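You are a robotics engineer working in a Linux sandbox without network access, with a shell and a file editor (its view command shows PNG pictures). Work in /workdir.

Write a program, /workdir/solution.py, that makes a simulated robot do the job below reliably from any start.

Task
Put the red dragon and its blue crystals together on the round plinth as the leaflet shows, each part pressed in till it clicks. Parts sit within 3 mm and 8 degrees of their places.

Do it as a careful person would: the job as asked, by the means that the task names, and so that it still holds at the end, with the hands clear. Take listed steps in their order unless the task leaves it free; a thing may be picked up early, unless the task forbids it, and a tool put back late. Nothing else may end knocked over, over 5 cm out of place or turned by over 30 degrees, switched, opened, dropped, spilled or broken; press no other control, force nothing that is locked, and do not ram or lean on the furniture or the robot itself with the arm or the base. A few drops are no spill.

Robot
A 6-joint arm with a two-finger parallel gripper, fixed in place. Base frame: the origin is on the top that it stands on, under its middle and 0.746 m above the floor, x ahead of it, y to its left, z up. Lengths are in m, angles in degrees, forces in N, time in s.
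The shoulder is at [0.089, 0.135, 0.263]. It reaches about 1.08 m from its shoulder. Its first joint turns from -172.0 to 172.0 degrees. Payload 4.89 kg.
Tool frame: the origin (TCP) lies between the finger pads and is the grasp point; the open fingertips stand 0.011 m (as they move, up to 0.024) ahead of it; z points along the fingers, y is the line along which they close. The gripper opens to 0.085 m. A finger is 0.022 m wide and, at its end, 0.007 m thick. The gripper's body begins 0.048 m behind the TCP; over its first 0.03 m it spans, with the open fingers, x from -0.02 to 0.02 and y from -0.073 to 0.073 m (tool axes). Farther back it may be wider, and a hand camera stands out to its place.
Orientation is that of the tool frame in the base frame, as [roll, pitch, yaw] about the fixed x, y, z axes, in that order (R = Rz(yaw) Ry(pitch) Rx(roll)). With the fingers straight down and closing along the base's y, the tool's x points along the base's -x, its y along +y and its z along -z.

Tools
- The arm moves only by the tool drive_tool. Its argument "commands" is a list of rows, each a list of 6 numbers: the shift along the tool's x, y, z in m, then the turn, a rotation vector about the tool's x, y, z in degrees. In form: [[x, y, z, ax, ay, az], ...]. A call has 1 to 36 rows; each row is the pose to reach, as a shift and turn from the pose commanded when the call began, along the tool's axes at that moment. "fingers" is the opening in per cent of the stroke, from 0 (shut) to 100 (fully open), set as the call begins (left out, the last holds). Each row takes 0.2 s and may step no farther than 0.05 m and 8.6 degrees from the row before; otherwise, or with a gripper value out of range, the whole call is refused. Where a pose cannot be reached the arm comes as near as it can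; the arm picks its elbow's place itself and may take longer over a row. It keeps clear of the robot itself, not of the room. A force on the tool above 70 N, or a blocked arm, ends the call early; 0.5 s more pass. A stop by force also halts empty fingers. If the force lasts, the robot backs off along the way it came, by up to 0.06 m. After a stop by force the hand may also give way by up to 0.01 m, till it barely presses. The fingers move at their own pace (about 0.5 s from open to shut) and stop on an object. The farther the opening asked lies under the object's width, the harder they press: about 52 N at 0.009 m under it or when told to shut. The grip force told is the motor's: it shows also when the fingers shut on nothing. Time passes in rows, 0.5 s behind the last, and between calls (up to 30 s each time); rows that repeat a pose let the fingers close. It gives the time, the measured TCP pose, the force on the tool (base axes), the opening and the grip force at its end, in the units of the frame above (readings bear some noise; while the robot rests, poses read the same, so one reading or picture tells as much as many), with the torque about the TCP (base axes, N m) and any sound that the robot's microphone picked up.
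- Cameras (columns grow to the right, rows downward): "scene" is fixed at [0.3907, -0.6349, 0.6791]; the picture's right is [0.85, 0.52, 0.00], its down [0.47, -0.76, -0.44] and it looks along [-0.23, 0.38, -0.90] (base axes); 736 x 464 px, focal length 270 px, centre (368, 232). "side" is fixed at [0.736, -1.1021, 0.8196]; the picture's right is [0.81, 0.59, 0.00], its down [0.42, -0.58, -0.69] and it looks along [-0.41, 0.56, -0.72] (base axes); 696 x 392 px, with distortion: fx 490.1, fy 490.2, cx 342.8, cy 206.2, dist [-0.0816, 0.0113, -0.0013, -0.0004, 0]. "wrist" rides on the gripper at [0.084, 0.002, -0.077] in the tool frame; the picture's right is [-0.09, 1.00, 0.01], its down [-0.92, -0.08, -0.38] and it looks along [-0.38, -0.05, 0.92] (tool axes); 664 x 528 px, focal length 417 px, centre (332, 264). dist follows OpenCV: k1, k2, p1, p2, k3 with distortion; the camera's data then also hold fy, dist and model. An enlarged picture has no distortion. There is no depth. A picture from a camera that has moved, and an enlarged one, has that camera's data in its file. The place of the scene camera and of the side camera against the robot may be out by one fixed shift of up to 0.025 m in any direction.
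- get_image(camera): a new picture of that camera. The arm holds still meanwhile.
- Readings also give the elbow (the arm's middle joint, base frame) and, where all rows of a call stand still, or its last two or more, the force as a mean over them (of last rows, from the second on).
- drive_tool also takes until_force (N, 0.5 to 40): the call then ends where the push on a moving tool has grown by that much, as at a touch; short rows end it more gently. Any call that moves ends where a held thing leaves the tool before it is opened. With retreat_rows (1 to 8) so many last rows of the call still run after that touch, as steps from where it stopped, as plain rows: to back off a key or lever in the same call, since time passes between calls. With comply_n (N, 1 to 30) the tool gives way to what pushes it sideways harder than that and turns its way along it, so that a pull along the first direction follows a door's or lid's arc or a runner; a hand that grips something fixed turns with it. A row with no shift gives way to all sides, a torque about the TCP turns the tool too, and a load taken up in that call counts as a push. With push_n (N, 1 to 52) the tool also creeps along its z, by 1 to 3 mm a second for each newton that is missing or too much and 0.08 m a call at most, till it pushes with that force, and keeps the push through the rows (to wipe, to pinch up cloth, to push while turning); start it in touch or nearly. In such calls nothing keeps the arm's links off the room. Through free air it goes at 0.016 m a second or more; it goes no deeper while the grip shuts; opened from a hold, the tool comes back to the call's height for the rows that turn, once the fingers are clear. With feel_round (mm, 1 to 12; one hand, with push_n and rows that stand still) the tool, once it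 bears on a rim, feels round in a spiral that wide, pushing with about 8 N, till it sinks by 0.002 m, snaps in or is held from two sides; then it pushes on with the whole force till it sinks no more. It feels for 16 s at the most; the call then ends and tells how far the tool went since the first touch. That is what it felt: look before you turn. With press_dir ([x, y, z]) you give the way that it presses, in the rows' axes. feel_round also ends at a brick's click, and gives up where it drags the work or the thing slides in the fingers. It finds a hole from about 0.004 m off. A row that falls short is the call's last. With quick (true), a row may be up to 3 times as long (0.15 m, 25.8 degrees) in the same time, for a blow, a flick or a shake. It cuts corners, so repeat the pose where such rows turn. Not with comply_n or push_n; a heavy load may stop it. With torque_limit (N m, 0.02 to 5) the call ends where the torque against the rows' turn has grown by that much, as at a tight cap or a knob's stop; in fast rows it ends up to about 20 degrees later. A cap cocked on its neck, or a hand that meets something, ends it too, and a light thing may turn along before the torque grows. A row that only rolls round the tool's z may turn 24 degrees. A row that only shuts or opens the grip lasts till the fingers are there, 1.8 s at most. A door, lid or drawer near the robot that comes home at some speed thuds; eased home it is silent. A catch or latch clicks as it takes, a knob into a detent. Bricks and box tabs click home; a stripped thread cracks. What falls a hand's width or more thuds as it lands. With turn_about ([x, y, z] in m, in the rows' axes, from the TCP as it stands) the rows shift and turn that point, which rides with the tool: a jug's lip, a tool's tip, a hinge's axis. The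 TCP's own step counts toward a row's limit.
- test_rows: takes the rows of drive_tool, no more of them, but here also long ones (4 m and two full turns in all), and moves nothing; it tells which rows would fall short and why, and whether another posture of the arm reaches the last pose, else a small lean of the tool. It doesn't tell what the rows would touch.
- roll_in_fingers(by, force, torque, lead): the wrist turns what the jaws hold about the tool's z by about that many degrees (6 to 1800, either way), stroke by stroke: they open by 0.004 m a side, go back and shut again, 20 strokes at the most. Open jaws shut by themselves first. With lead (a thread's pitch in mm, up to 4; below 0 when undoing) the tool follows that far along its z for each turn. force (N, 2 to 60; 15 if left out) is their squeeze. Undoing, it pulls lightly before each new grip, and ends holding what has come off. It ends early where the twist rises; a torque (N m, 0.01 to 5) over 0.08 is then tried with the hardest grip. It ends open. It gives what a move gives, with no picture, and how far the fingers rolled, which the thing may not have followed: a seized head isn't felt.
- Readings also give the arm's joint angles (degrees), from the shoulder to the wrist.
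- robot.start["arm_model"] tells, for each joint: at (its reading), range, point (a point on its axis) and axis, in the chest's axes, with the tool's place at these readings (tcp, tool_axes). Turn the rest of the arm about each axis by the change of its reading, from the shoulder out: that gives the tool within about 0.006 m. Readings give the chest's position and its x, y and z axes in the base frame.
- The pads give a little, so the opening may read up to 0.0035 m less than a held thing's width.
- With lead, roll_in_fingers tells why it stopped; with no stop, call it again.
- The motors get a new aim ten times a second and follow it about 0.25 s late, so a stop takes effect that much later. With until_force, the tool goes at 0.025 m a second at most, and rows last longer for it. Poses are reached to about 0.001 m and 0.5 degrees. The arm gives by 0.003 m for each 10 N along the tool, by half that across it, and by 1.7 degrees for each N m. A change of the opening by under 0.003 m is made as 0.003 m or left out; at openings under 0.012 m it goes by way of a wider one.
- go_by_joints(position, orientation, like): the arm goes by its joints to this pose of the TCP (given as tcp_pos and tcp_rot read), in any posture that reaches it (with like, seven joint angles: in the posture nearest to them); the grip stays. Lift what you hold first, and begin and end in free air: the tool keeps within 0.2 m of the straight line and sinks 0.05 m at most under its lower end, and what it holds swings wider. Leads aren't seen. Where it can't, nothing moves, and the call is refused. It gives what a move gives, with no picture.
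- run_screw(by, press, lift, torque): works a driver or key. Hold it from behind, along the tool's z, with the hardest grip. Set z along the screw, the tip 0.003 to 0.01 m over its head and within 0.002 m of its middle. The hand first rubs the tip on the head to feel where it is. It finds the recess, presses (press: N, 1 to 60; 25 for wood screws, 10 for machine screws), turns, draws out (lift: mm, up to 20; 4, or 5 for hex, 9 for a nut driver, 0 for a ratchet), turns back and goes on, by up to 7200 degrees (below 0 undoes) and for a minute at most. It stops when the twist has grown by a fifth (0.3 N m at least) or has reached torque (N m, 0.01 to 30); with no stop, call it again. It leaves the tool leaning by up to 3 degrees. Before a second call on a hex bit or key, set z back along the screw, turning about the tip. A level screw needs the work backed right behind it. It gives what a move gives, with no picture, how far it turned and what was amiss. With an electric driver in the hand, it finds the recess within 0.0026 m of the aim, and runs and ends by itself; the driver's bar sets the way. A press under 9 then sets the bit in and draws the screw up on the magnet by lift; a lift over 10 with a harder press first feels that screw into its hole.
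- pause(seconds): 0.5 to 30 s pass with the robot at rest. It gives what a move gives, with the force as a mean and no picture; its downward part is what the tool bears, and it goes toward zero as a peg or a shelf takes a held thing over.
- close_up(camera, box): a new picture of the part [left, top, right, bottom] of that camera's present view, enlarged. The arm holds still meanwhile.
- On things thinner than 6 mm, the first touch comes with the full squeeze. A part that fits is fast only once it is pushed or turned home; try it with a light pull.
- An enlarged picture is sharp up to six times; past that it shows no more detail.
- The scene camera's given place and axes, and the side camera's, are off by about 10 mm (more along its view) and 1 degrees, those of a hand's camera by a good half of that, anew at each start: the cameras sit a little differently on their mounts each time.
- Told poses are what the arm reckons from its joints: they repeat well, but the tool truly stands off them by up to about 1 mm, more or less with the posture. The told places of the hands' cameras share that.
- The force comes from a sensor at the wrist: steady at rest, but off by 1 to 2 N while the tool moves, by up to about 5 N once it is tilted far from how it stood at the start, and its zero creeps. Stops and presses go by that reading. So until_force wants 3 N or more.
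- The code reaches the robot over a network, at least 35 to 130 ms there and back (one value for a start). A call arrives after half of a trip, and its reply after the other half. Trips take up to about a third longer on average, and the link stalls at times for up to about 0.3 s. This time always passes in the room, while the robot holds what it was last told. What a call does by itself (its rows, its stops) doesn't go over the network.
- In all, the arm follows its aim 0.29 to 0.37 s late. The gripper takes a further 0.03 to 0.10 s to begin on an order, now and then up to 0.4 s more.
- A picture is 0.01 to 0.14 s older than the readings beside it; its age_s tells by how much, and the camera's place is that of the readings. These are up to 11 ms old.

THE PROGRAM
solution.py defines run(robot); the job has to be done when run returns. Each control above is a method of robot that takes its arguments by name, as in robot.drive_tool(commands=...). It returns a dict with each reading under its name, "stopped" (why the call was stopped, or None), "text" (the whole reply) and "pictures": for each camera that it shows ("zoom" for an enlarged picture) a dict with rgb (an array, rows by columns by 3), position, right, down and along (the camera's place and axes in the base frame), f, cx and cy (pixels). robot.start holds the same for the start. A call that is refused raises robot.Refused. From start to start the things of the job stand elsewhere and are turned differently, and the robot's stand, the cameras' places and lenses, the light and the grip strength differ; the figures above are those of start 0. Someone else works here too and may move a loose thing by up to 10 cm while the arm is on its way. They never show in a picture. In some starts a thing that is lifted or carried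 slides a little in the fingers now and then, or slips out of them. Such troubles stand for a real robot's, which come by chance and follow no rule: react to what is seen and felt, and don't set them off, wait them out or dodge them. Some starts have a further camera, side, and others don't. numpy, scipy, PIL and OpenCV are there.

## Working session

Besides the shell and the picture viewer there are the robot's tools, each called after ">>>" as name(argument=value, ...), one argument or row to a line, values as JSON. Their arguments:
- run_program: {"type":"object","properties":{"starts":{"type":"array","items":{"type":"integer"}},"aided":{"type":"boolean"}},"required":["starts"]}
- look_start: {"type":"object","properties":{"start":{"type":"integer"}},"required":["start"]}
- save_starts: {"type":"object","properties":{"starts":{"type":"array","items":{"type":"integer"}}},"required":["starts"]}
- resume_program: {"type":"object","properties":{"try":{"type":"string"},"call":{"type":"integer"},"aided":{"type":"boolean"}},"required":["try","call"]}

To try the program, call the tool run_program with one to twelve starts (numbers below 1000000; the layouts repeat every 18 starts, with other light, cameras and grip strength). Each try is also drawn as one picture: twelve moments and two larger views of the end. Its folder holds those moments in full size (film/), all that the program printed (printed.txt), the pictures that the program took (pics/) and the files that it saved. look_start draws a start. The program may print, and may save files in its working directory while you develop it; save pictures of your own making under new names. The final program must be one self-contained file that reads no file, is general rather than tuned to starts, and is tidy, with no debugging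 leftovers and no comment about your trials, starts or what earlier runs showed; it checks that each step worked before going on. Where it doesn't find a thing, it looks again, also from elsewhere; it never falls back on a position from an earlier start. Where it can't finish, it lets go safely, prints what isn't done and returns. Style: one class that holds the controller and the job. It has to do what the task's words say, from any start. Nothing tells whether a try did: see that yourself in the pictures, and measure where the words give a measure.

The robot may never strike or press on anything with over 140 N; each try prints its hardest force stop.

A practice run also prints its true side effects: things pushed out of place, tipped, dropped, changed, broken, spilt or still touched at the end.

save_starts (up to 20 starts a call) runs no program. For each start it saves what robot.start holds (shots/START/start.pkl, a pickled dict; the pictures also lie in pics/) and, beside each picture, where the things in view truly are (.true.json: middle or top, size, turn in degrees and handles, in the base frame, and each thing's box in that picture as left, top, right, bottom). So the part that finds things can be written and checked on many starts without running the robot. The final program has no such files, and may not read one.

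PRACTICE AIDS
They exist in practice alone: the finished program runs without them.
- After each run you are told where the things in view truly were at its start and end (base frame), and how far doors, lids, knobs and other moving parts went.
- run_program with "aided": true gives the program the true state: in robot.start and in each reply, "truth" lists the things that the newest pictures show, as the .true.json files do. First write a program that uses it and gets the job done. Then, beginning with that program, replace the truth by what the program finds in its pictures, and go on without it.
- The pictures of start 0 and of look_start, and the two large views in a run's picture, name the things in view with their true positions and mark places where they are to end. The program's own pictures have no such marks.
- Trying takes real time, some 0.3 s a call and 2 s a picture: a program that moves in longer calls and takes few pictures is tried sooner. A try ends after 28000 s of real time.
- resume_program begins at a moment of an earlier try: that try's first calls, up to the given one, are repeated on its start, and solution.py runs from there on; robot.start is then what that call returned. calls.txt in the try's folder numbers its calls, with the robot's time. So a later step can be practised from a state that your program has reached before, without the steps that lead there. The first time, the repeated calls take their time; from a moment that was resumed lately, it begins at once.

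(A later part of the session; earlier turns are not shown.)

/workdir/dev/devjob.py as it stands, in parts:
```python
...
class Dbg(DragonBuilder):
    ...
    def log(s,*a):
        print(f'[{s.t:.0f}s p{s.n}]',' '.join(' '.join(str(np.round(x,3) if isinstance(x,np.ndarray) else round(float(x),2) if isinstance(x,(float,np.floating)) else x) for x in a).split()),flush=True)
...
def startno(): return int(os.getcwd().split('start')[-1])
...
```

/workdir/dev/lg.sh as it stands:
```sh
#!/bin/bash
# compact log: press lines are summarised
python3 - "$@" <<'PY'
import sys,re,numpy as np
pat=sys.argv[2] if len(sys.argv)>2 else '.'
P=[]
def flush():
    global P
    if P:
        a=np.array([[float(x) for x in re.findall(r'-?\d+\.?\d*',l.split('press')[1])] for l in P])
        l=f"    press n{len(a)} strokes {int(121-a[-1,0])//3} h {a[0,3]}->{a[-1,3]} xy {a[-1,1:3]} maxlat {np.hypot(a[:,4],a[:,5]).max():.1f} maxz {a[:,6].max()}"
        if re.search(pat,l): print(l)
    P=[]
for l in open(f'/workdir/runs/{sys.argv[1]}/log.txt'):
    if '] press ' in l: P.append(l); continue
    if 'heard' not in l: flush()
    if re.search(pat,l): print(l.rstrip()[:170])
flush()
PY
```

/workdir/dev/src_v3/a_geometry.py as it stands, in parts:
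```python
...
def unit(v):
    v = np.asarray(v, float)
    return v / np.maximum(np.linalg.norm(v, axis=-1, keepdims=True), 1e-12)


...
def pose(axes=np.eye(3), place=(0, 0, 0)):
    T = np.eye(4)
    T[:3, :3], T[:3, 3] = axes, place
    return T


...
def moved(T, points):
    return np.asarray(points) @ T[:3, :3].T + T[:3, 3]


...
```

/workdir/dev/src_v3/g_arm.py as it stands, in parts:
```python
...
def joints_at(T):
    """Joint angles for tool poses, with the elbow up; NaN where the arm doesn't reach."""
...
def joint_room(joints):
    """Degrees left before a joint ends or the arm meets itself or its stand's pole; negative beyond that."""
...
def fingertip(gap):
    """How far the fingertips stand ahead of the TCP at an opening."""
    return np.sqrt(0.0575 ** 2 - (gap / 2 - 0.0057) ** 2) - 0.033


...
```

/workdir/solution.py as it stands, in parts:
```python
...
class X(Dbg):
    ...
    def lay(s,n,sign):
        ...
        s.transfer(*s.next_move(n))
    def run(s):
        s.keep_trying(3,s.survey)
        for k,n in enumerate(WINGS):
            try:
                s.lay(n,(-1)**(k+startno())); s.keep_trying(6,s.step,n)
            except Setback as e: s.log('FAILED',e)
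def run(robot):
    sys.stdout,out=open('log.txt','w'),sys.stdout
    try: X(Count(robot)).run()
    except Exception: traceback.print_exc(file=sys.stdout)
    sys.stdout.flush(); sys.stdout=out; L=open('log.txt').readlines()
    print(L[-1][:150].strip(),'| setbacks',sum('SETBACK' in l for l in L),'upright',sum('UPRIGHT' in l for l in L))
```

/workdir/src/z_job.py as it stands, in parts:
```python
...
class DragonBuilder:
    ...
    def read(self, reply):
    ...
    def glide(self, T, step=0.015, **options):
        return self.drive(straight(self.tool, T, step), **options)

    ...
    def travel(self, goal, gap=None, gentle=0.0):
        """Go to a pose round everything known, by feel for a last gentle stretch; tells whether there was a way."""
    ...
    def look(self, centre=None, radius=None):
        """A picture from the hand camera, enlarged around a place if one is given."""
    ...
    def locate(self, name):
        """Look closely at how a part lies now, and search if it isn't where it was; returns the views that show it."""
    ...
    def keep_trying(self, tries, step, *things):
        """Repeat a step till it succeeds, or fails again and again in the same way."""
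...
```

>>> run_program(
  starts=[1,5,6,11,12,13],
  aided=true,
)

```text
start 1: the program ran to its end; ended at 462 s after 296 calls; force stops 0; side effects: none; picture: runs/033_start1/film.png
truly, at the start (base frame, m): dragon plinth middle [0.529, -0.373, 0.013], turned 104.0 degrees; crystal cluster middle [0.411, -0.247, 0.01], turned -155.0 degrees; dragon body middle [0.728, -0.514, 0.024], turned 51.0 degrees; dragon tail middle [0.633, -0.599, 0.012], turned 13.0 degrees; dragon wing middle [0.509, -0.579, 0.063], turned 129.0 degrees; dragon wing middle [0.212, -0.208, 0.063], turned 129.0 degrees; dragon neck middle [0.257, -0.37, 0.009], turned 52.0 degrees; dragon head middle [0.319, -0.413, 0.009], turned 69.0 degrees; leaflet middle [0.162, -0.536, 0.128], turned 118.0 degrees
truly, at the end (base frame, m): dragon plinth middle [0.529, -0.373, 0.013], turned 104.0 degrees; crystal cluster middle [0.491, -0.195, 0.01], turned 61.0 degrees; dragon body middle [0.728, -0.514, 0.024], turned 51.0 degrees; dragon tail middle [0.633, -0.599, 0.012], turned 13.0 degrees; dragon wing middle [0.36, -0.528, 0.006], turned -140.0 degrees; dragon wing middle [0.369, -0.261, 0.003], turned 29.0 degrees; dragon neck middle [0.257, -0.37, 0.009], turned 52.0 degrees; dragon head middle [0.319, -0.413, 0.009], turned 69.0 degrees; leaflet middle [0.162, -0.536, 0.128], turned 118.0 degrees
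[462s p71] FAILED the fingers didn't get hold of the left wing | setbacks 11 upright 0

start 5: the program ran to its end; ended at 2430 s after 1379 calls; force stops 0; side effects: none; picture: runs/033_start5/film.png
truly, at the start (base frame, m): dragon plinth middle [0.196, -0.56, 0.009], turned 63.0 degrees; crystal cluster middle [0.283, -0.328, 0.006], turned -108.0 degrees; dragon body middle [0.257, -0.838, 0.02], turned 70.0 degrees; dragon tail middle [0.382, -0.713, 0.016], turned 8.0 degrees; dragon wing middle [0.166, -0.794, 0.06], turned 89.0 degrees; dragon wing middle [0.177, -0.319, 0.06], turned 89.0 degrees; dragon neck middle [0.43, -0.496, 0.006], turned -114.0 degrees; dragon head middle [0.436, -0.308, 0.005], turned 42.0 degrees; leaflet middle [-0.1, -0.598, 0.139], turned 95.0 degrees
truly, at the end (base frame, m): dragon plinth middle [0.196, -0.56, 0.009], turned 63.0 degrees; crystal cluster middle [0.283, -0.328, 0.006], turned -108.0 degrees; dragon body middle [0.257, -0.838, 0.02], turned 70.0 degrees; dragon tail middle [0.382, -0.713, 0.016], turned 8.0 degrees; dragon wing middle [0.381, -0.556, 0.003], turned 144.0 degrees; dragon wing middle [0.386, -0.56, 0.005], turned 9.0 degrees; dragon neck middle [0.43, -0.496, 0.006], turned -114.0 degrees; dragon head middle [0.436, -0.308, 0.005], turned 42.0 degrees; leaflet middle [-0.1, -0.598, 0.139], turned 95.0 degrees
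[2430s p435] FAILED not found | setbacks 12 upright 0

start 6: the program ran to its end; ended at 379 s after 250 calls; force stops 0; side effects: drake wing r is still touched; picture: runs/033_start6/film.png
truly, at the start (base frame, m): dragon plinth middle [0.552, 0.163, 0.013], turned 155.0 degrees; crystal cluster middle [0.402, 0.325, 0.009], turned 96.0 degrees; dragon body middle [0.786, -0.042, 0.026], turned 94.0 degrees; dragon tail middle [0.804, 0.194, 0.021], turned 128.0 degrees; dragon wing middle [0.828, 0.049, 0.071], turned 177.0 degrees; dragon wing middle [0.339, 0.077, 0.071], turned 177.0 degrees; dragon neck middle [0.345, 0.27, 0.009], turned -117.0 degrees; dragon head middle [0.434, -0.003, 0.009], turned 28.0 degrees; leaflet middle [0.62, -0.216, 0.131], turned 179.0 degrees
truly, at the end (base frame, m): dragon plinth middle [0.552, 0.163, 0.013], turned 155.0 degrees; crystal cluster middle [0.402, 0.325, 0.009], turned 96.0 degrees; dragon body middle [0.786, -0.042, 0.026], turned 94.0 degrees; dragon tail middle [0.804, 0.194, 0.021], turned 128.0 degrees; dragon wing middle [0.619, -0.112, 0.002], turned 113.0 degrees; dragon wing middle [0.339, 0.076, 0.097], turned 177.0 degrees; dragon neck middle [0.345, 0.27, 0.009], turned -117.0 degrees; dragon head middle [0.434, -0.003, 0.009], turned 28.0 degrees; leaflet middle [0.617, -0.274, 0.131], turned -180.0 degrees
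IndexError: list index out of range | setbacks 6 upright 0

start 11: the program ran to its end; ended at 2310 s after 1403 calls; force stops 0; side effects: none; picture: runs/033_start11/film.png
truly, at the start (base frame, m): dragon plinth middle [0.043, 0.568, 0.004], turned 51.0 degrees; crystal cluster middle [-0.036, 0.286, 0.001], turned -141.0 degrees; dragon body middle [0.087, 0.898, 0.015], turned 176.0 degrees; dragon tail middle [0.047, 0.8, 0.003], turned -26.0 degrees; dragon wing middle [0.194, 0.832, 0.056], turned -91.0 degrees; dragon wing middle [0.189, 0.354, 0.056], turned -91.0 degrees; dragon neck middle [0.132, 0.348, 0.001], turned 48.0 degrees; dragon head middle [0.265, 0.439, 0.001], turned 153.0 degrees; leaflet middle [0.447, 0.559, 0.133], turned -95.0 degrees
truly, at the end (base frame, m): dragon plinth middle [0.043, 0.568, 0.004], turned 51.0 degrees; crystal cluster middle [-0.036, 0.286, 0.001], turned -141.0 degrees; dragon body middle [0.087, 0.898, 0.015], turned 176.0 degrees; dragon tail middle [0.047, 0.8, 0.003], turned -26.0 degrees; dragon wing middle [0.209, 0.543, -0.002], turned -66.0 degrees; dragon wing middle [0.19, 0.539, 0.001], turned 142.0 degrees; dragon neck middle [0.132, 0.348, 0.001], turned 48.0 degrees; dragon head middle [0.265, 0.439, 0.001], turned 153.0 degrees
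[2310s p435] FAILED not found | setbacks 12 upright 0

start 12: the program ran to its end; ended at 146 s after 98 calls; force stops 0; side effects: drake wing l is still touched; picture: runs/033_start12/film.png
truly, at the start (base frame, m): dragon plinth middle [0.299, -0.49, 0.012], turned -100.0 degrees; crystal cluster middle [0.383, -0.18, 0.008], turned 17.0 degrees; dragon body middle [0.391, -0.836, 0.024], turned -5.0 degrees; dragon tail middle [0.419, -0.7, 0.011], turned 163.0 degrees; dragon wing middle [0.216, -0.765, 0.067], turned 93.0 degrees; dragon wing middle [0.187, -0.281, 0.067], turned 93.0 degrees; dragon neck middle [0.417, -0.222, 0.008], turned -37.0 degrees; dragon head middle [0.421, -0.383, 0.008], turned -131.0 degrees
truly, at the end (base frame, m): dragon plinth middle [0.299, -0.49, 0.012], turned -100.0 degrees; crystal cluster middle [0.383, -0.18, 0.008], turned 17.0 degrees; dragon body middle [0.391, -0.836, 0.024], turned -5.0 degrees; dragon tail middle [0.419, -0.7, 0.011], turned 163.0 degrees; dragon wing middle [0.215, -0.765, 0.093], turned 93.0 degrees; dragon wing middle [0.187, -0.281, 0.067], turned 93.0 degrees; dragon neck middle [0.417, -0.222, 0.008], turned -37.0 degrees; dragon head middle [0.421, -0.383, 0.008], turned -131.0 degrees; leaflet middle [-0.001, -0.513, 0.126], turned 108.0 degrees
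IndexError: list index out of range | setbacks 0 upright 0

start 13: the program ran to its end; ended at 315 s after 194 calls; force stops 0; side effects: drake wing r is still touched; picture: runs/033_start13/film.png
truly, at the start (base frame, m): dragon plinth middle [0.237, -0.605, 0.012], turned 166.0 degrees; crystal cluster middle [0.045, -0.373, 0.008], turned 121.0 degrees; dragon body middle [0.035, -0.814, 0.024], turned -161.0 degrees; dragon tail middle [0.162, -0.91, 0.019], turned 53.0 degrees; dragon wing middle [0.115, -0.844, 0.068], turned 91.0 degrees; dragon wing middle [0.107, -0.356, 0.068], turned 91.0 degrees; dragon neck middle [0.052, -0.633, 0.008], turned -123.0 degrees; dragon head middle [0.266, -0.446, 0.007], turned -151.0 degrees; leaflet middle [-0.137, -0.736, 0.133], turned 90.0 degrees
truly, at the end (base frame, m): dragon plinth middle [0.237, -0.605, 0.012], turned 166.0 degrees; crystal cluster middle [0.045, -0.373, 0.008], turned 121.0 degrees; dragon body middle [0.035, -0.814, 0.024], turned -161.0 degrees; dragon tail middle [0.162, -0.91, 0.019], turned 53.0 degrees; dragon wing middle [0.056, -0.511, 0.004], turned -155.0 degrees; dragon wing middle [0.107, -0.356, 0.093], turned 91.0 degrees; dragon neck middle [0.052, -0.633, 0.008], turned -123.0 degrees; dragon head middle [0.266, -0.446, 0.007], turned -151.0 degrees; leaflet middle [-0.137, -0.736, 0.133], turned 90.0 degrees
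IndexError: list index out of range | setbacks 6 upright 0
```

```bash
cd /workdir && for s in 1 6; do dev/lg.sh 033_start$s | sed -n '/ lay /,$p' | grep -v ' try \|pregrasp' | head -64 | cut -c1-130; done; grep -h TRUE runs/0[23]*/log.txt | grep -i 'leaflet\|plinth'
```

```text
[152s p30] lay 0.43 [-0.08 -0.671 0.737]
[167s p30] TRUE dragon wing [ 0.212 -0.208 0.063] -> [ 0.325 -0.286 0.006] -164.0 92
[172s p32] locate right wing 0.77 [ 0.042 53.067] up [-0.08 -1. -0.04]
[172s p32] plan right wing 16.75 ['right rack', 'right rack'] () 0
[180s p32] grasp 7 z [ 0.1 0.71 -0.7 ] tilt 46.0
[184s p33] SETBACK the fingers didn't get hold of the right wing
[191s p35] locate right wing 0.76 [0.002 0.242] up [-0.08 -1. -0.04]
[191s p35] plan right wing 21.13 ['left rack', 'right rack'] () 0
[199s p35] grasp 7 z [ 0.04 0.97 -0.26] tilt 17.0
[203s p36] SETBACK the fingers didn't get hold of the right wing
[211s p38] locate right wing 0.76 [0.001 0.182] up [-0.08 -1. -0.04]
[211s p38] plan right wing 21.97 ['right rack', 'right rack'] () 0
[216s p38] grasp 7 z [ 0.1 0.71 -0.7 ] tilt 47.0
[221s p39] SETBACK the fingers didn't get hold of the right wing
[228s p41] locate right wing 0.77 [0.001 0.236] up [-0.08 -1. -0.04]
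[228s p41] plan right wing 27.75 ['left rack', 'right rack'] () 0
[235s p41] grasp 7 z [ 0.04 0.97 -0.26] tilt 17.0
[239s p42] SETBACK the fingers didn't get hold of the right wing
[247s p44] locate right wing 0.75 [0. 0.192] up [-0.08 -1. -0.04]
[247s p44] plan right wing 37.21 ['right rack', 'right rack'] () 0
[253s p44] grasp 7 z [ 0.1 0.71 -0.7 ] tilt 47.0
[257s p45] SETBACK the fingers didn't get hold of the right wing
[264s p47] locate right wing 0.77 [0.001 0.251] up [-0.08 -1. -0.04]
[264s p47] plan right wing 49.43 ['table', 'right rack', 'right rack'] () 0
[272s p47] grasp 4 z [ 0. 1. -0.] tilt 5.0
[277s p48] gripped 14.4 14.46 [-0.2 2. 8.8]
[280s p49] in hand 0.82 [-0.8 -0.1 -0.2] [0.9 9.2 0.5] gap 14.4
[288s p49] carried to table 39.5 up [-0.08 -1. -0.04] tilt 5.0
[289s p50] in hand 0.83 [-0.1 0.1 -0.2] [-0.1 -0. -0.1] gap 14.4
    press n5 strokes 0 h 0.8->0.2 xy [0.1 0.1] maxlat 3.7 maxz 0.0
[300s p50] FAILED the fingers didn't get hold of the right wing
[304s p50] TRUE dragon wing [ 0.325 -0.286 0.006] -> [ 0.36 -0.528 0.006] -140.0 92
[309s p52] locate left wing 0.85 [0. 0.058] up [-0.05 -0.01 1. ]
[309s p52] plan left wing 1.59 ['right rack'] () 0
[317s p52] grasp 0 z [ 0.5 0. -0.87] tilt 27.0
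[321s p53] gripped 12.4 11.75 [ 1.5 -1.3 0.8]
[323s p53] lay 0.43 [-0.16 0.635 0.756]
[336s p53] TRUE dragon wing [ 0.212 -0.208 0.063] -> [ 0.324 -0.271 0.003] 47.0 90
[341s p55] locate left wing 0.77 [ 0.04 51.226] up [-0.17 0.99 0. ]
[341s p55] plan left wing 14.67 ['right rack', 'right rack'] () 0
[350s p55] grasp 2 z [-0.04 -0.51 -0.86] tilt 60.0
[354s p56] gripped 12.7 57.41 [ 1.3 -2.2 15.8]
[357s p56] SETBACK the fingers didn't get hold of the left wing
[360s p56] TRUE crystal cluster [ 0.411 -0.247 0.01 ] -> [ 0.426 -0.238 0.01 ] -155.0 89
[360s p56] TRUE dragon wing [ 0.36 -0.528 0.006] -> [ 0.344 -0.262 0.003] 42.0 90
[364s p58] locate left wing 0.78 [0.024 5.86 ] up [-0.16 0.99 0. ]
[364s p58] plan left wing 16.47 ['right rack', 'right rack'] () 0
[374s p58] grasp 3 z [-0.07 -0.51 -0.86] tilt 61.0
[378s p59] SETBACK the fingers didn't get hold of the left wing
[385s p61] locate left wing 0.8 [0.001 0.582] up [-0.16 0.99 0. ]
[385s p61] plan left wing 16.72 ['left rack', 'right rack'] () 0
[393s p61] grasp 2 z [ 0.02 -0.71 -0.7 ] tilt 45.0
[398s p62] gripped 14.9 57.41 [ 1.9 -1.8 2.1]
[400s p62] SETBACK the fingers didn't get hold of the left wing
[404s p62] TRUE crystal cluster [ 0.426 -0.238 0.01 ] -> [ 0.491 -0.195 0.01 ] 61.0 89
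[404s p62] TRUE dragon wing [ 0.344 -0.262 0.003] -> [ 0.365 -0.259 0.003] 35.0 90
[409s p64] locate left wing 0.73 [0.024 7.179] up [-0.16 0.99 0.01]
[409s p64] plan left wing 17.59 ['right rack', 'right rack'] () 0
[418s p64] grasp 8 z [ 0.15 -0.7 -0.7 ] tilt 44.0
[422s p65] SETBACK the fingers didn't get hold of the left wing
[431s p67] locate left wing 0.7 [0. 0.26] up [-0.16 0.99 0.01]
[431s p67] plan left wing 18.75 ['left rack', 'right rack'] () 0
[437s p67] grasp 8 z [ 0.23 -0.84 -0.49] tilt 30.0
[442s p68] SETBACK the fingers didn't get hold of the left wing
[139s p30] lay 0.38 [0.16 0.635 0.756]
[154s p30] TRUE dragon wing [0.339 0.077 0.071] -> [ 0.575 -0.036 0.002] 81.0 90
[157s p32] locate right wing 0.29 [ 0.019 91.04 ] up [-0.22 0.77 -0.6 ]
[182s p38] locate right wing 0.78 [0. 0.487] up [0.16 0.99 0. ]
[182s p38] plan right wing 13.57 ['left rack', 'right rack'] () 0
[190s p38] grasp 2 z [-0.02 -0.71 -0.7 ] tilt 45.0
[193s p39] stopped stopped in row 3: the held thing left the tool; the commanded pose is now the measured one [0.9, -0.4, 1.9]
[194s p39] gripped 16.8 65.63 [ 0.9 -0.4 1.9]
[197s p39] SETBACK the fingers didn't get hold of the right wing
[199s p39] TRUE dragon wing [ 0.575 -0.036 0.002] -> [ 0.583 -0.062 0.002] 85.0 90
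[199s p39] TRUE leaflet [ 0.62 -0.216 0.131] -> [ 0.62 -0.22 0.131] 179.0 0
[202s p41] locate right wing 0.66 [0.03 5.206] up [ 0.16 0.99 -0.02]
[202s p41] plan right wing 16.06 ['left rack', 'right rack'] () 0
[211s p41] grasp 3 z [ 0.03 -0.71 -0.7 ] tilt 47.0
[216s p42] gripped 0.0 65.63 [ 1.9 1.8 36.5]
[220s p42] SETBACK the fingers didn't get hold of the right wing
[222s p42] TRUE dragon wing [0.339 0.077 0.071] -> [ 0.589 -0.078 0.002] 99.0 90
[222s p42] TRUE leaflet [ 0.62 -0.22 0.131] -> [ 0.621 -0.232 0.131] 180.0 0
[225s p44] locate right wing 0.81 [ 0.029 13.74 ] up [ 0.17 0.99 -0. ]
[225s p44] plan right wing 14.36 ['left rack', 'right rack'] () 0
[233s p44] grasp 2 z [-0.07 -0.87 -0.5 ] tilt 30.0
[238s p45] gripped 16.8 65.63 [ 0.9 -1.7 11.4]
[241s p45] SETBACK the fingers didn't get hold of the right wing
[244s p45] TRUE dragon wing [ 0.589 -0.078 0.002] -> [ 0.604 -0.093 0.002] 105.0 90
[244s p45] TRUE leaflet [ 0.621 -0.232 0.131] -> [ 0.62 -0.247 0.131] -180.0 0
[250s p47] locate right wing 0.79 [0.024 6.075] up [ 0.17 0.99 -0. ]
[250s p47] plan right wing 17.29 ['left rack', 'right rack'] () 0
[258s p47] grasp 15 z [-0.15 -0.7 -0.7 ] tilt 45.0
[262s p48] SETBACK the fingers didn't get hold of the right wing
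[268s p50] locate right wing 0.76 [0. 0.178] up [ 0.17 0.99 -0. ]
[268s p50] plan right wing 17.58 ['left rack', 'right rack'] () 0
[278s p50] grasp 3 z [-0.01 -0.87 -0.5 ] tilt 31.0
[282s p51] gripped 16.8 65.63 [0. 0.7 5. ]
[286s p51] SETBACK the fingers didn't get hold of the right wing
[289s p51] TRUE dragon wing [0.339 0.077 0.071] -> [ 0.618 -0.111 0.002] 112.0 90
[289s p51] TRUE leaflet [ 0.62 -0.247 0.131] -> [ 0.617 -0.274 0.131] -180.0 0
[294s p53] locate right wing 0.4 [ 0.026 11.852] up [ 0.33 0.94 -0.1 ]
[338s p63] locate right wing 0.77 [0. 0.737] up [ 0.17 0.99 -0.01]
[338s p63] plan right wing 18.99 ['left rack', 'right rack'] () 0
[348s p63] grasp 15 z [-0.23 -0.84 -0.49] tilt 30.0
[352s p64] gripped 0.0 13.44 [ 1.6 4.8 19.2]
[355s p64] SETBACK the fingers didn't get hold of the right wing
[355s p64] FAILED the fingers didn't get hold of the right wing
[363s p66] locate left wing 0.84 [0.001 0.088] up [-0.04 -0.01 1. ]
[363s p66] plan left wing 1.52 ['right rack'] () 0
[373s p66] grasp 0 z [ 0.26 0. -0.97] tilt 13.0
[377s p67] gripped 14.0 13.44 [0.6 1.1 1.4]
Traceback (most recent call last):
  File "solution.py", line 30, in run
    try: X(Count(robot)).run()
         ~~~~~~~~~~~~~~~~~~~^^
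  File "solution.py", line 26, in run
    s.lay(n,(-1)**(k+startno())); s.keep_trying(6,s.step,n)
    ~~~~~^^^^^^^^^^^^^^^^^^^^^^^
  File "solution.py", line 16, in lay
    C.sort(key=lambda c:c[0]); s.log('lay',C[0][0],C[0][1][2,:3])
                                           ~^^^
IndexError: list index out of range
[199s p39] TRUE leaflet [ 0.62 -0.216 0.131] -> [ 0.62 -0.22 0.131] 179.0 0
[222s p42] TRUE leaflet [ 0.62 -0.22 0.131] -> [ 0.621 -0.232 0.131] 180.0 0
[244s p45] TRUE leaflet [ 0.621 -0.232 0.131] -> [ 0.62 -0.247 0.131] -180.0 0
[289s p51] TRUE leaflet [ 0.62 -0.247 0.131] -> [ 0.617 -0.274 0.131] -180.0 0
```

```bash
cd /workdir && cp solution.py dev/x_flat.py && python3 - <<'E'
s=open('solution.py').read()
i=s.index('    def run(s):'); j=s.index('def run(robot)')
s=s[:i]+'''    def run(s):
        s.keep_trying(3,s.survey); n='left wing'; sign=(-1)**startno(); s.lay(n,sign); s.locate(n); W=s.poses[n]; k=s.scale*MM
        x=unit(W[:3,0]*[1,1,0])
        def at(px,pz,h,gap,side): 
            T=pose(np.c_[np.cross(side*x,-UP),side*x,-UP],moved(W,[px*k,0,pz*k])); T[2,3]=s.table+h*MM+fingertip(gap); return T
        g=16.6*k+PLAY; side=max((1,-1),key=lambda q:joint_room(joints_at(at(0,0,1,g,q))))
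        s.travel(at(0,0,40,g,side),g)
        for px,pz in [(0,z) for z in (-2,3,6,9,12,15,20,26,34)]+[(x,z) for x in (25,45) for z in (0,8,16,24)]:
            s.glide(at(px,pz,24,g,side)); s.glide(at(px,pz,20,g,side)); s.glide(at(px,pz,-4,g,side),.001,until_force=3.5)
            s.log('probe finger x',px+12,px+20,'z',pz-11,pz+11,'tip height',(s.tool[2,3]-fingertip(g)-s.table)/MM,s.force); s.look(moved(W,[20*k,0,20*k]),.05)
            s.glide(at(px,pz,24,g,side))
        s.locate(n)
'''+s[j:]
open('solution.py','w').write(s)
E
```

```text
(no output)
```

>>> run_program(
  starts=[1,10],
  aided=true,
)

```text
start 1: the program ran to its end; ended at 287 s after 205 calls; force stops 0; side effects: none; picture: runs/034_start1/film.png
truly, at the start (base frame, m): dragon plinth middle [0.529, -0.373, 0.013], turned 104.0 degrees; crystal cluster middle [0.411, -0.247, 0.01], turned -155.0 degrees; dragon body middle [0.728, -0.514, 0.024], turned 51.0 degrees; dragon tail middle [0.633, -0.599, 0.012], turned 13.0 degrees; dragon wing middle [0.509, -0.579, 0.063], turned 129.0 degrees; dragon wing middle [0.212, -0.208, 0.063], turned 129.0 degrees; dragon neck middle [0.257, -0.37, 0.009], turned 52.0 degrees; dragon head middle [0.319, -0.413, 0.009], turned 69.0 degrees; leaflet middle [0.162, -0.536, 0.128], turned 118.0 degrees
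truly, at the end (base frame, m): dragon plinth middle [0.529, -0.373, 0.013], turned 104.0 degrees; crystal cluster middle [0.411, -0.247, 0.01], turned -155.0 degrees; dragon body middle [0.728, -0.514, 0.024], turned 51.0 degrees; dragon tail middle [0.633, -0.599, 0.012], turned 13.0 degrees; dragon wing middle [0.509, -0.579, 0.063], turned 129.0 degrees; dragon wing middle [0.342, -0.295, 0.006], turned 159.0 degrees; dragon neck middle [0.257, -0.37, 0.009], turned 52.0 degrees; dragon head middle [0.319, -0.413, 0.009], turned 69.0 degrees; leaflet middle [0.162, -0.536, 0.128], turned 118.0 degrees
[287s p51] locate left wing 0.76 [0.001 0.61 ] up [ 0.07 -1. -0.03] | setbacks 0 upright 0

start 10: the program ran to its end; ended at 284 s after 208 calls; force stops 0; side effects: none; picture: runs/034_start10/film.png
truly, at the start (base frame, m): dragon plinth middle [0.29, -0.556, 0.007], turned 13.0 degrees; crystal cluster middle [0.118, -0.464, 0.004], turned -43.0 degrees; dragon body middle [0.229, -0.843, 0.019], turned -16.0 degrees; dragon tail middle [0.059, -0.751, 0.015], turned -96.0 degrees; dragon wing middle [0.12, -0.819, 0.061], turned 87.0 degrees; dragon wing middle [0.146, -0.338, 0.061], turned 87.0 degrees; dragon neck middle [0.12, -0.654, 0.003], turned 164.0 degrees; dragon head middle [0.403, -0.755, 0.003], turned 16.0 degrees
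truly, at the end (base frame, m): dragon plinth middle [0.29, -0.556, 0.007], turned 13.0 degrees; crystal cluster middle [0.118, -0.464, 0.004], turned -43.0 degrees; dragon body middle [0.229, -0.843, 0.019], turned -16.0 degrees; dragon tail middle [0.059, -0.751, 0.015], turned -96.0 degrees; dragon wing middle [0.12, -0.819, 0.061], turned 87.0 degrees; dragon wing middle [0.01, -0.572, -0.004], turned 142.0 degrees; dragon neck middle [0.12, -0.654, 0.003], turned 164.0 degrees; dragon head middle [0.403, -0.755, 0.003], turned 16.0 degrees; leaflet middle [-0.152, -0.561, 0.134], turned 89.0 degrees
[284s p51] locate left wing 0.8 [0.002 1.358] up [-0.17 0.99 0. ] | setbacks 0 upright 0
```

```bash
cd /workdir && for s in 1 10; do dev/lg.sh 034_start$s 'probe|locate'; done
```

```text
[133s p29] locate left wing 0.84 [0. 0.095] up [-0.05 -0.01 1. ]
[164s p32] locate left wing 0.79 [ 0.03 52.426] up [ 0.07 -1. -0.04]
[177s p32] probe finger x 12 20 z -13 9 tip height 18.7 [0.2 0.4 0.4]
[182s p33] probe finger x 12 20 z -8 14 tip height 17.2 [ 0.2 0.1 -0.3]
[188s p34] probe finger x 12 20 z -5 17 tip height 5.8 [0.4 0.4 0.1]
[195s p35] probe finger x 12 20 z -2 20 tip height 5.8 [-0.4 0. 0.6]
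[202s p36] probe finger x 12 20 z 1 23 tip height 6.3 [0.3 0.6 0.2]
[209s p37] probe finger x 12 20 z 4 26 tip height 6.3 [0.3 0.3 0.2]
[216s p38] probe finger x 12 20 z 9 31 tip height 6.5 [ 0.4 -0.1 0.8]
[223s p39] probe finger x 12 20 z 15 37 tip height 6.9 [0.2 0.9 0.3]
[229s p40] probe finger x 12 20 z 23 45 tip height 7.5 [-0.1 0.5 0.2]
[234s p41] probe finger x 37 45 z -11 11 tip height 18.7 [0. 0.5 0.6]
[240s p42] probe finger x 37 45 z -3 19 tip height 12.1 [-0.6 -0.1 0.2]
[245s p43] probe finger x 37 45 z 5 27 tip height 12.6 [0.5 0.1 0.3]
[250s p44] probe finger x 37 45 z 13 35 tip height 12.3 [0. 0.5 0.4]
[258s p45] probe finger x 57 65 z -11 11 tip height 5.0 [0. 0.3 0.4]
[265s p46] probe finger x 57 65 z -3 19 tip height 5.5 [0.3 0.3 0.7]
[272s p47] probe finger x 57 65 z 5 27 tip height 5.6 [0. 0.3 0.3]
[279s p48] probe finger x 57 65 z 13 35 tip height 6.4 [ 0. 0.2 -0.1]
[287s p51] locate left wing 0.76 [0.001 0.61 ] up [ 0.07 -1. -0.03]
[136s p29] locate left wing 0.81 [0. 0.158] up [-0.04 -0.01 1. ]
[167s p32] locate left wing 0.8 [ 0.037 50.687] up [-0.17 0.99 -0.01]
[179s p32] probe finger x 12 20 z -13 9 tip height -0.17 [-0.1 0.3 0.6]
[185s p33] probe finger x 12 20 z -8 14 tip height 9.63 [-0.6 0.2 0.5]
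[191s p34] probe finger x 12 20 z -5 17 tip height 9.43 [-0.6 -0.2 0.8]
[197s p35] probe finger x 12 20 z -2 20 tip height 9.63 [-0.3 -0.5 0.5]
[203s p36] probe finger x 12 20 z 1 23 tip height 9.33 [-0.4 -0.5 0.5]
[209s p37] probe finger x 12 20 z 4 26 tip height 9.53 [-0.5 -0.3 0.2]
[215s p38] probe finger x 12 20 z 9 31 tip height 9.43 [-0.3 0.3 0.5]
[221s p39] probe finger x 12 20 z 15 37 tip height 9.43 [-0.4 0.1 0. ]
[227s p40] probe finger x 12 20 z 23 45 tip height 9.33 [-0.4 0.1 0.8]
[233s p41] probe finger x 37 45 z -11 11 tip height 12.93 [0.1 0.2 0.2]
[238s p42] probe finger x 37 45 z -3 19 tip height 13.03 [-0.1 -0.1 0.5]
[243s p43] probe finger x 37 45 z 5 27 tip height 12.93 [-0.7 0.1 0.8]
[248s p44] probe finger x 37 45 z 13 35 tip height 13.23 [-0.2 -0.4 0.3]
[254s p45] probe finger x 57 65 z -11 11 tip height 9.13 [-0.5 0. 0.8]
[260s p46] probe finger x 57 65 z -3 19 tip height 9.13 [-0.2 -0.2 0.7]
[266s p47] probe finger x 57 65 z 5 27 tip height 9.13 [0.1 0.6 0.3]
[272s p48] probe finger x 57 65 z 13 35 tip height 9.33 [-0.4 0.1 1.4]
[284s p51] locate left wing 0.8 [0.002 1.358] up [-0.17 0.99 0. ]
```

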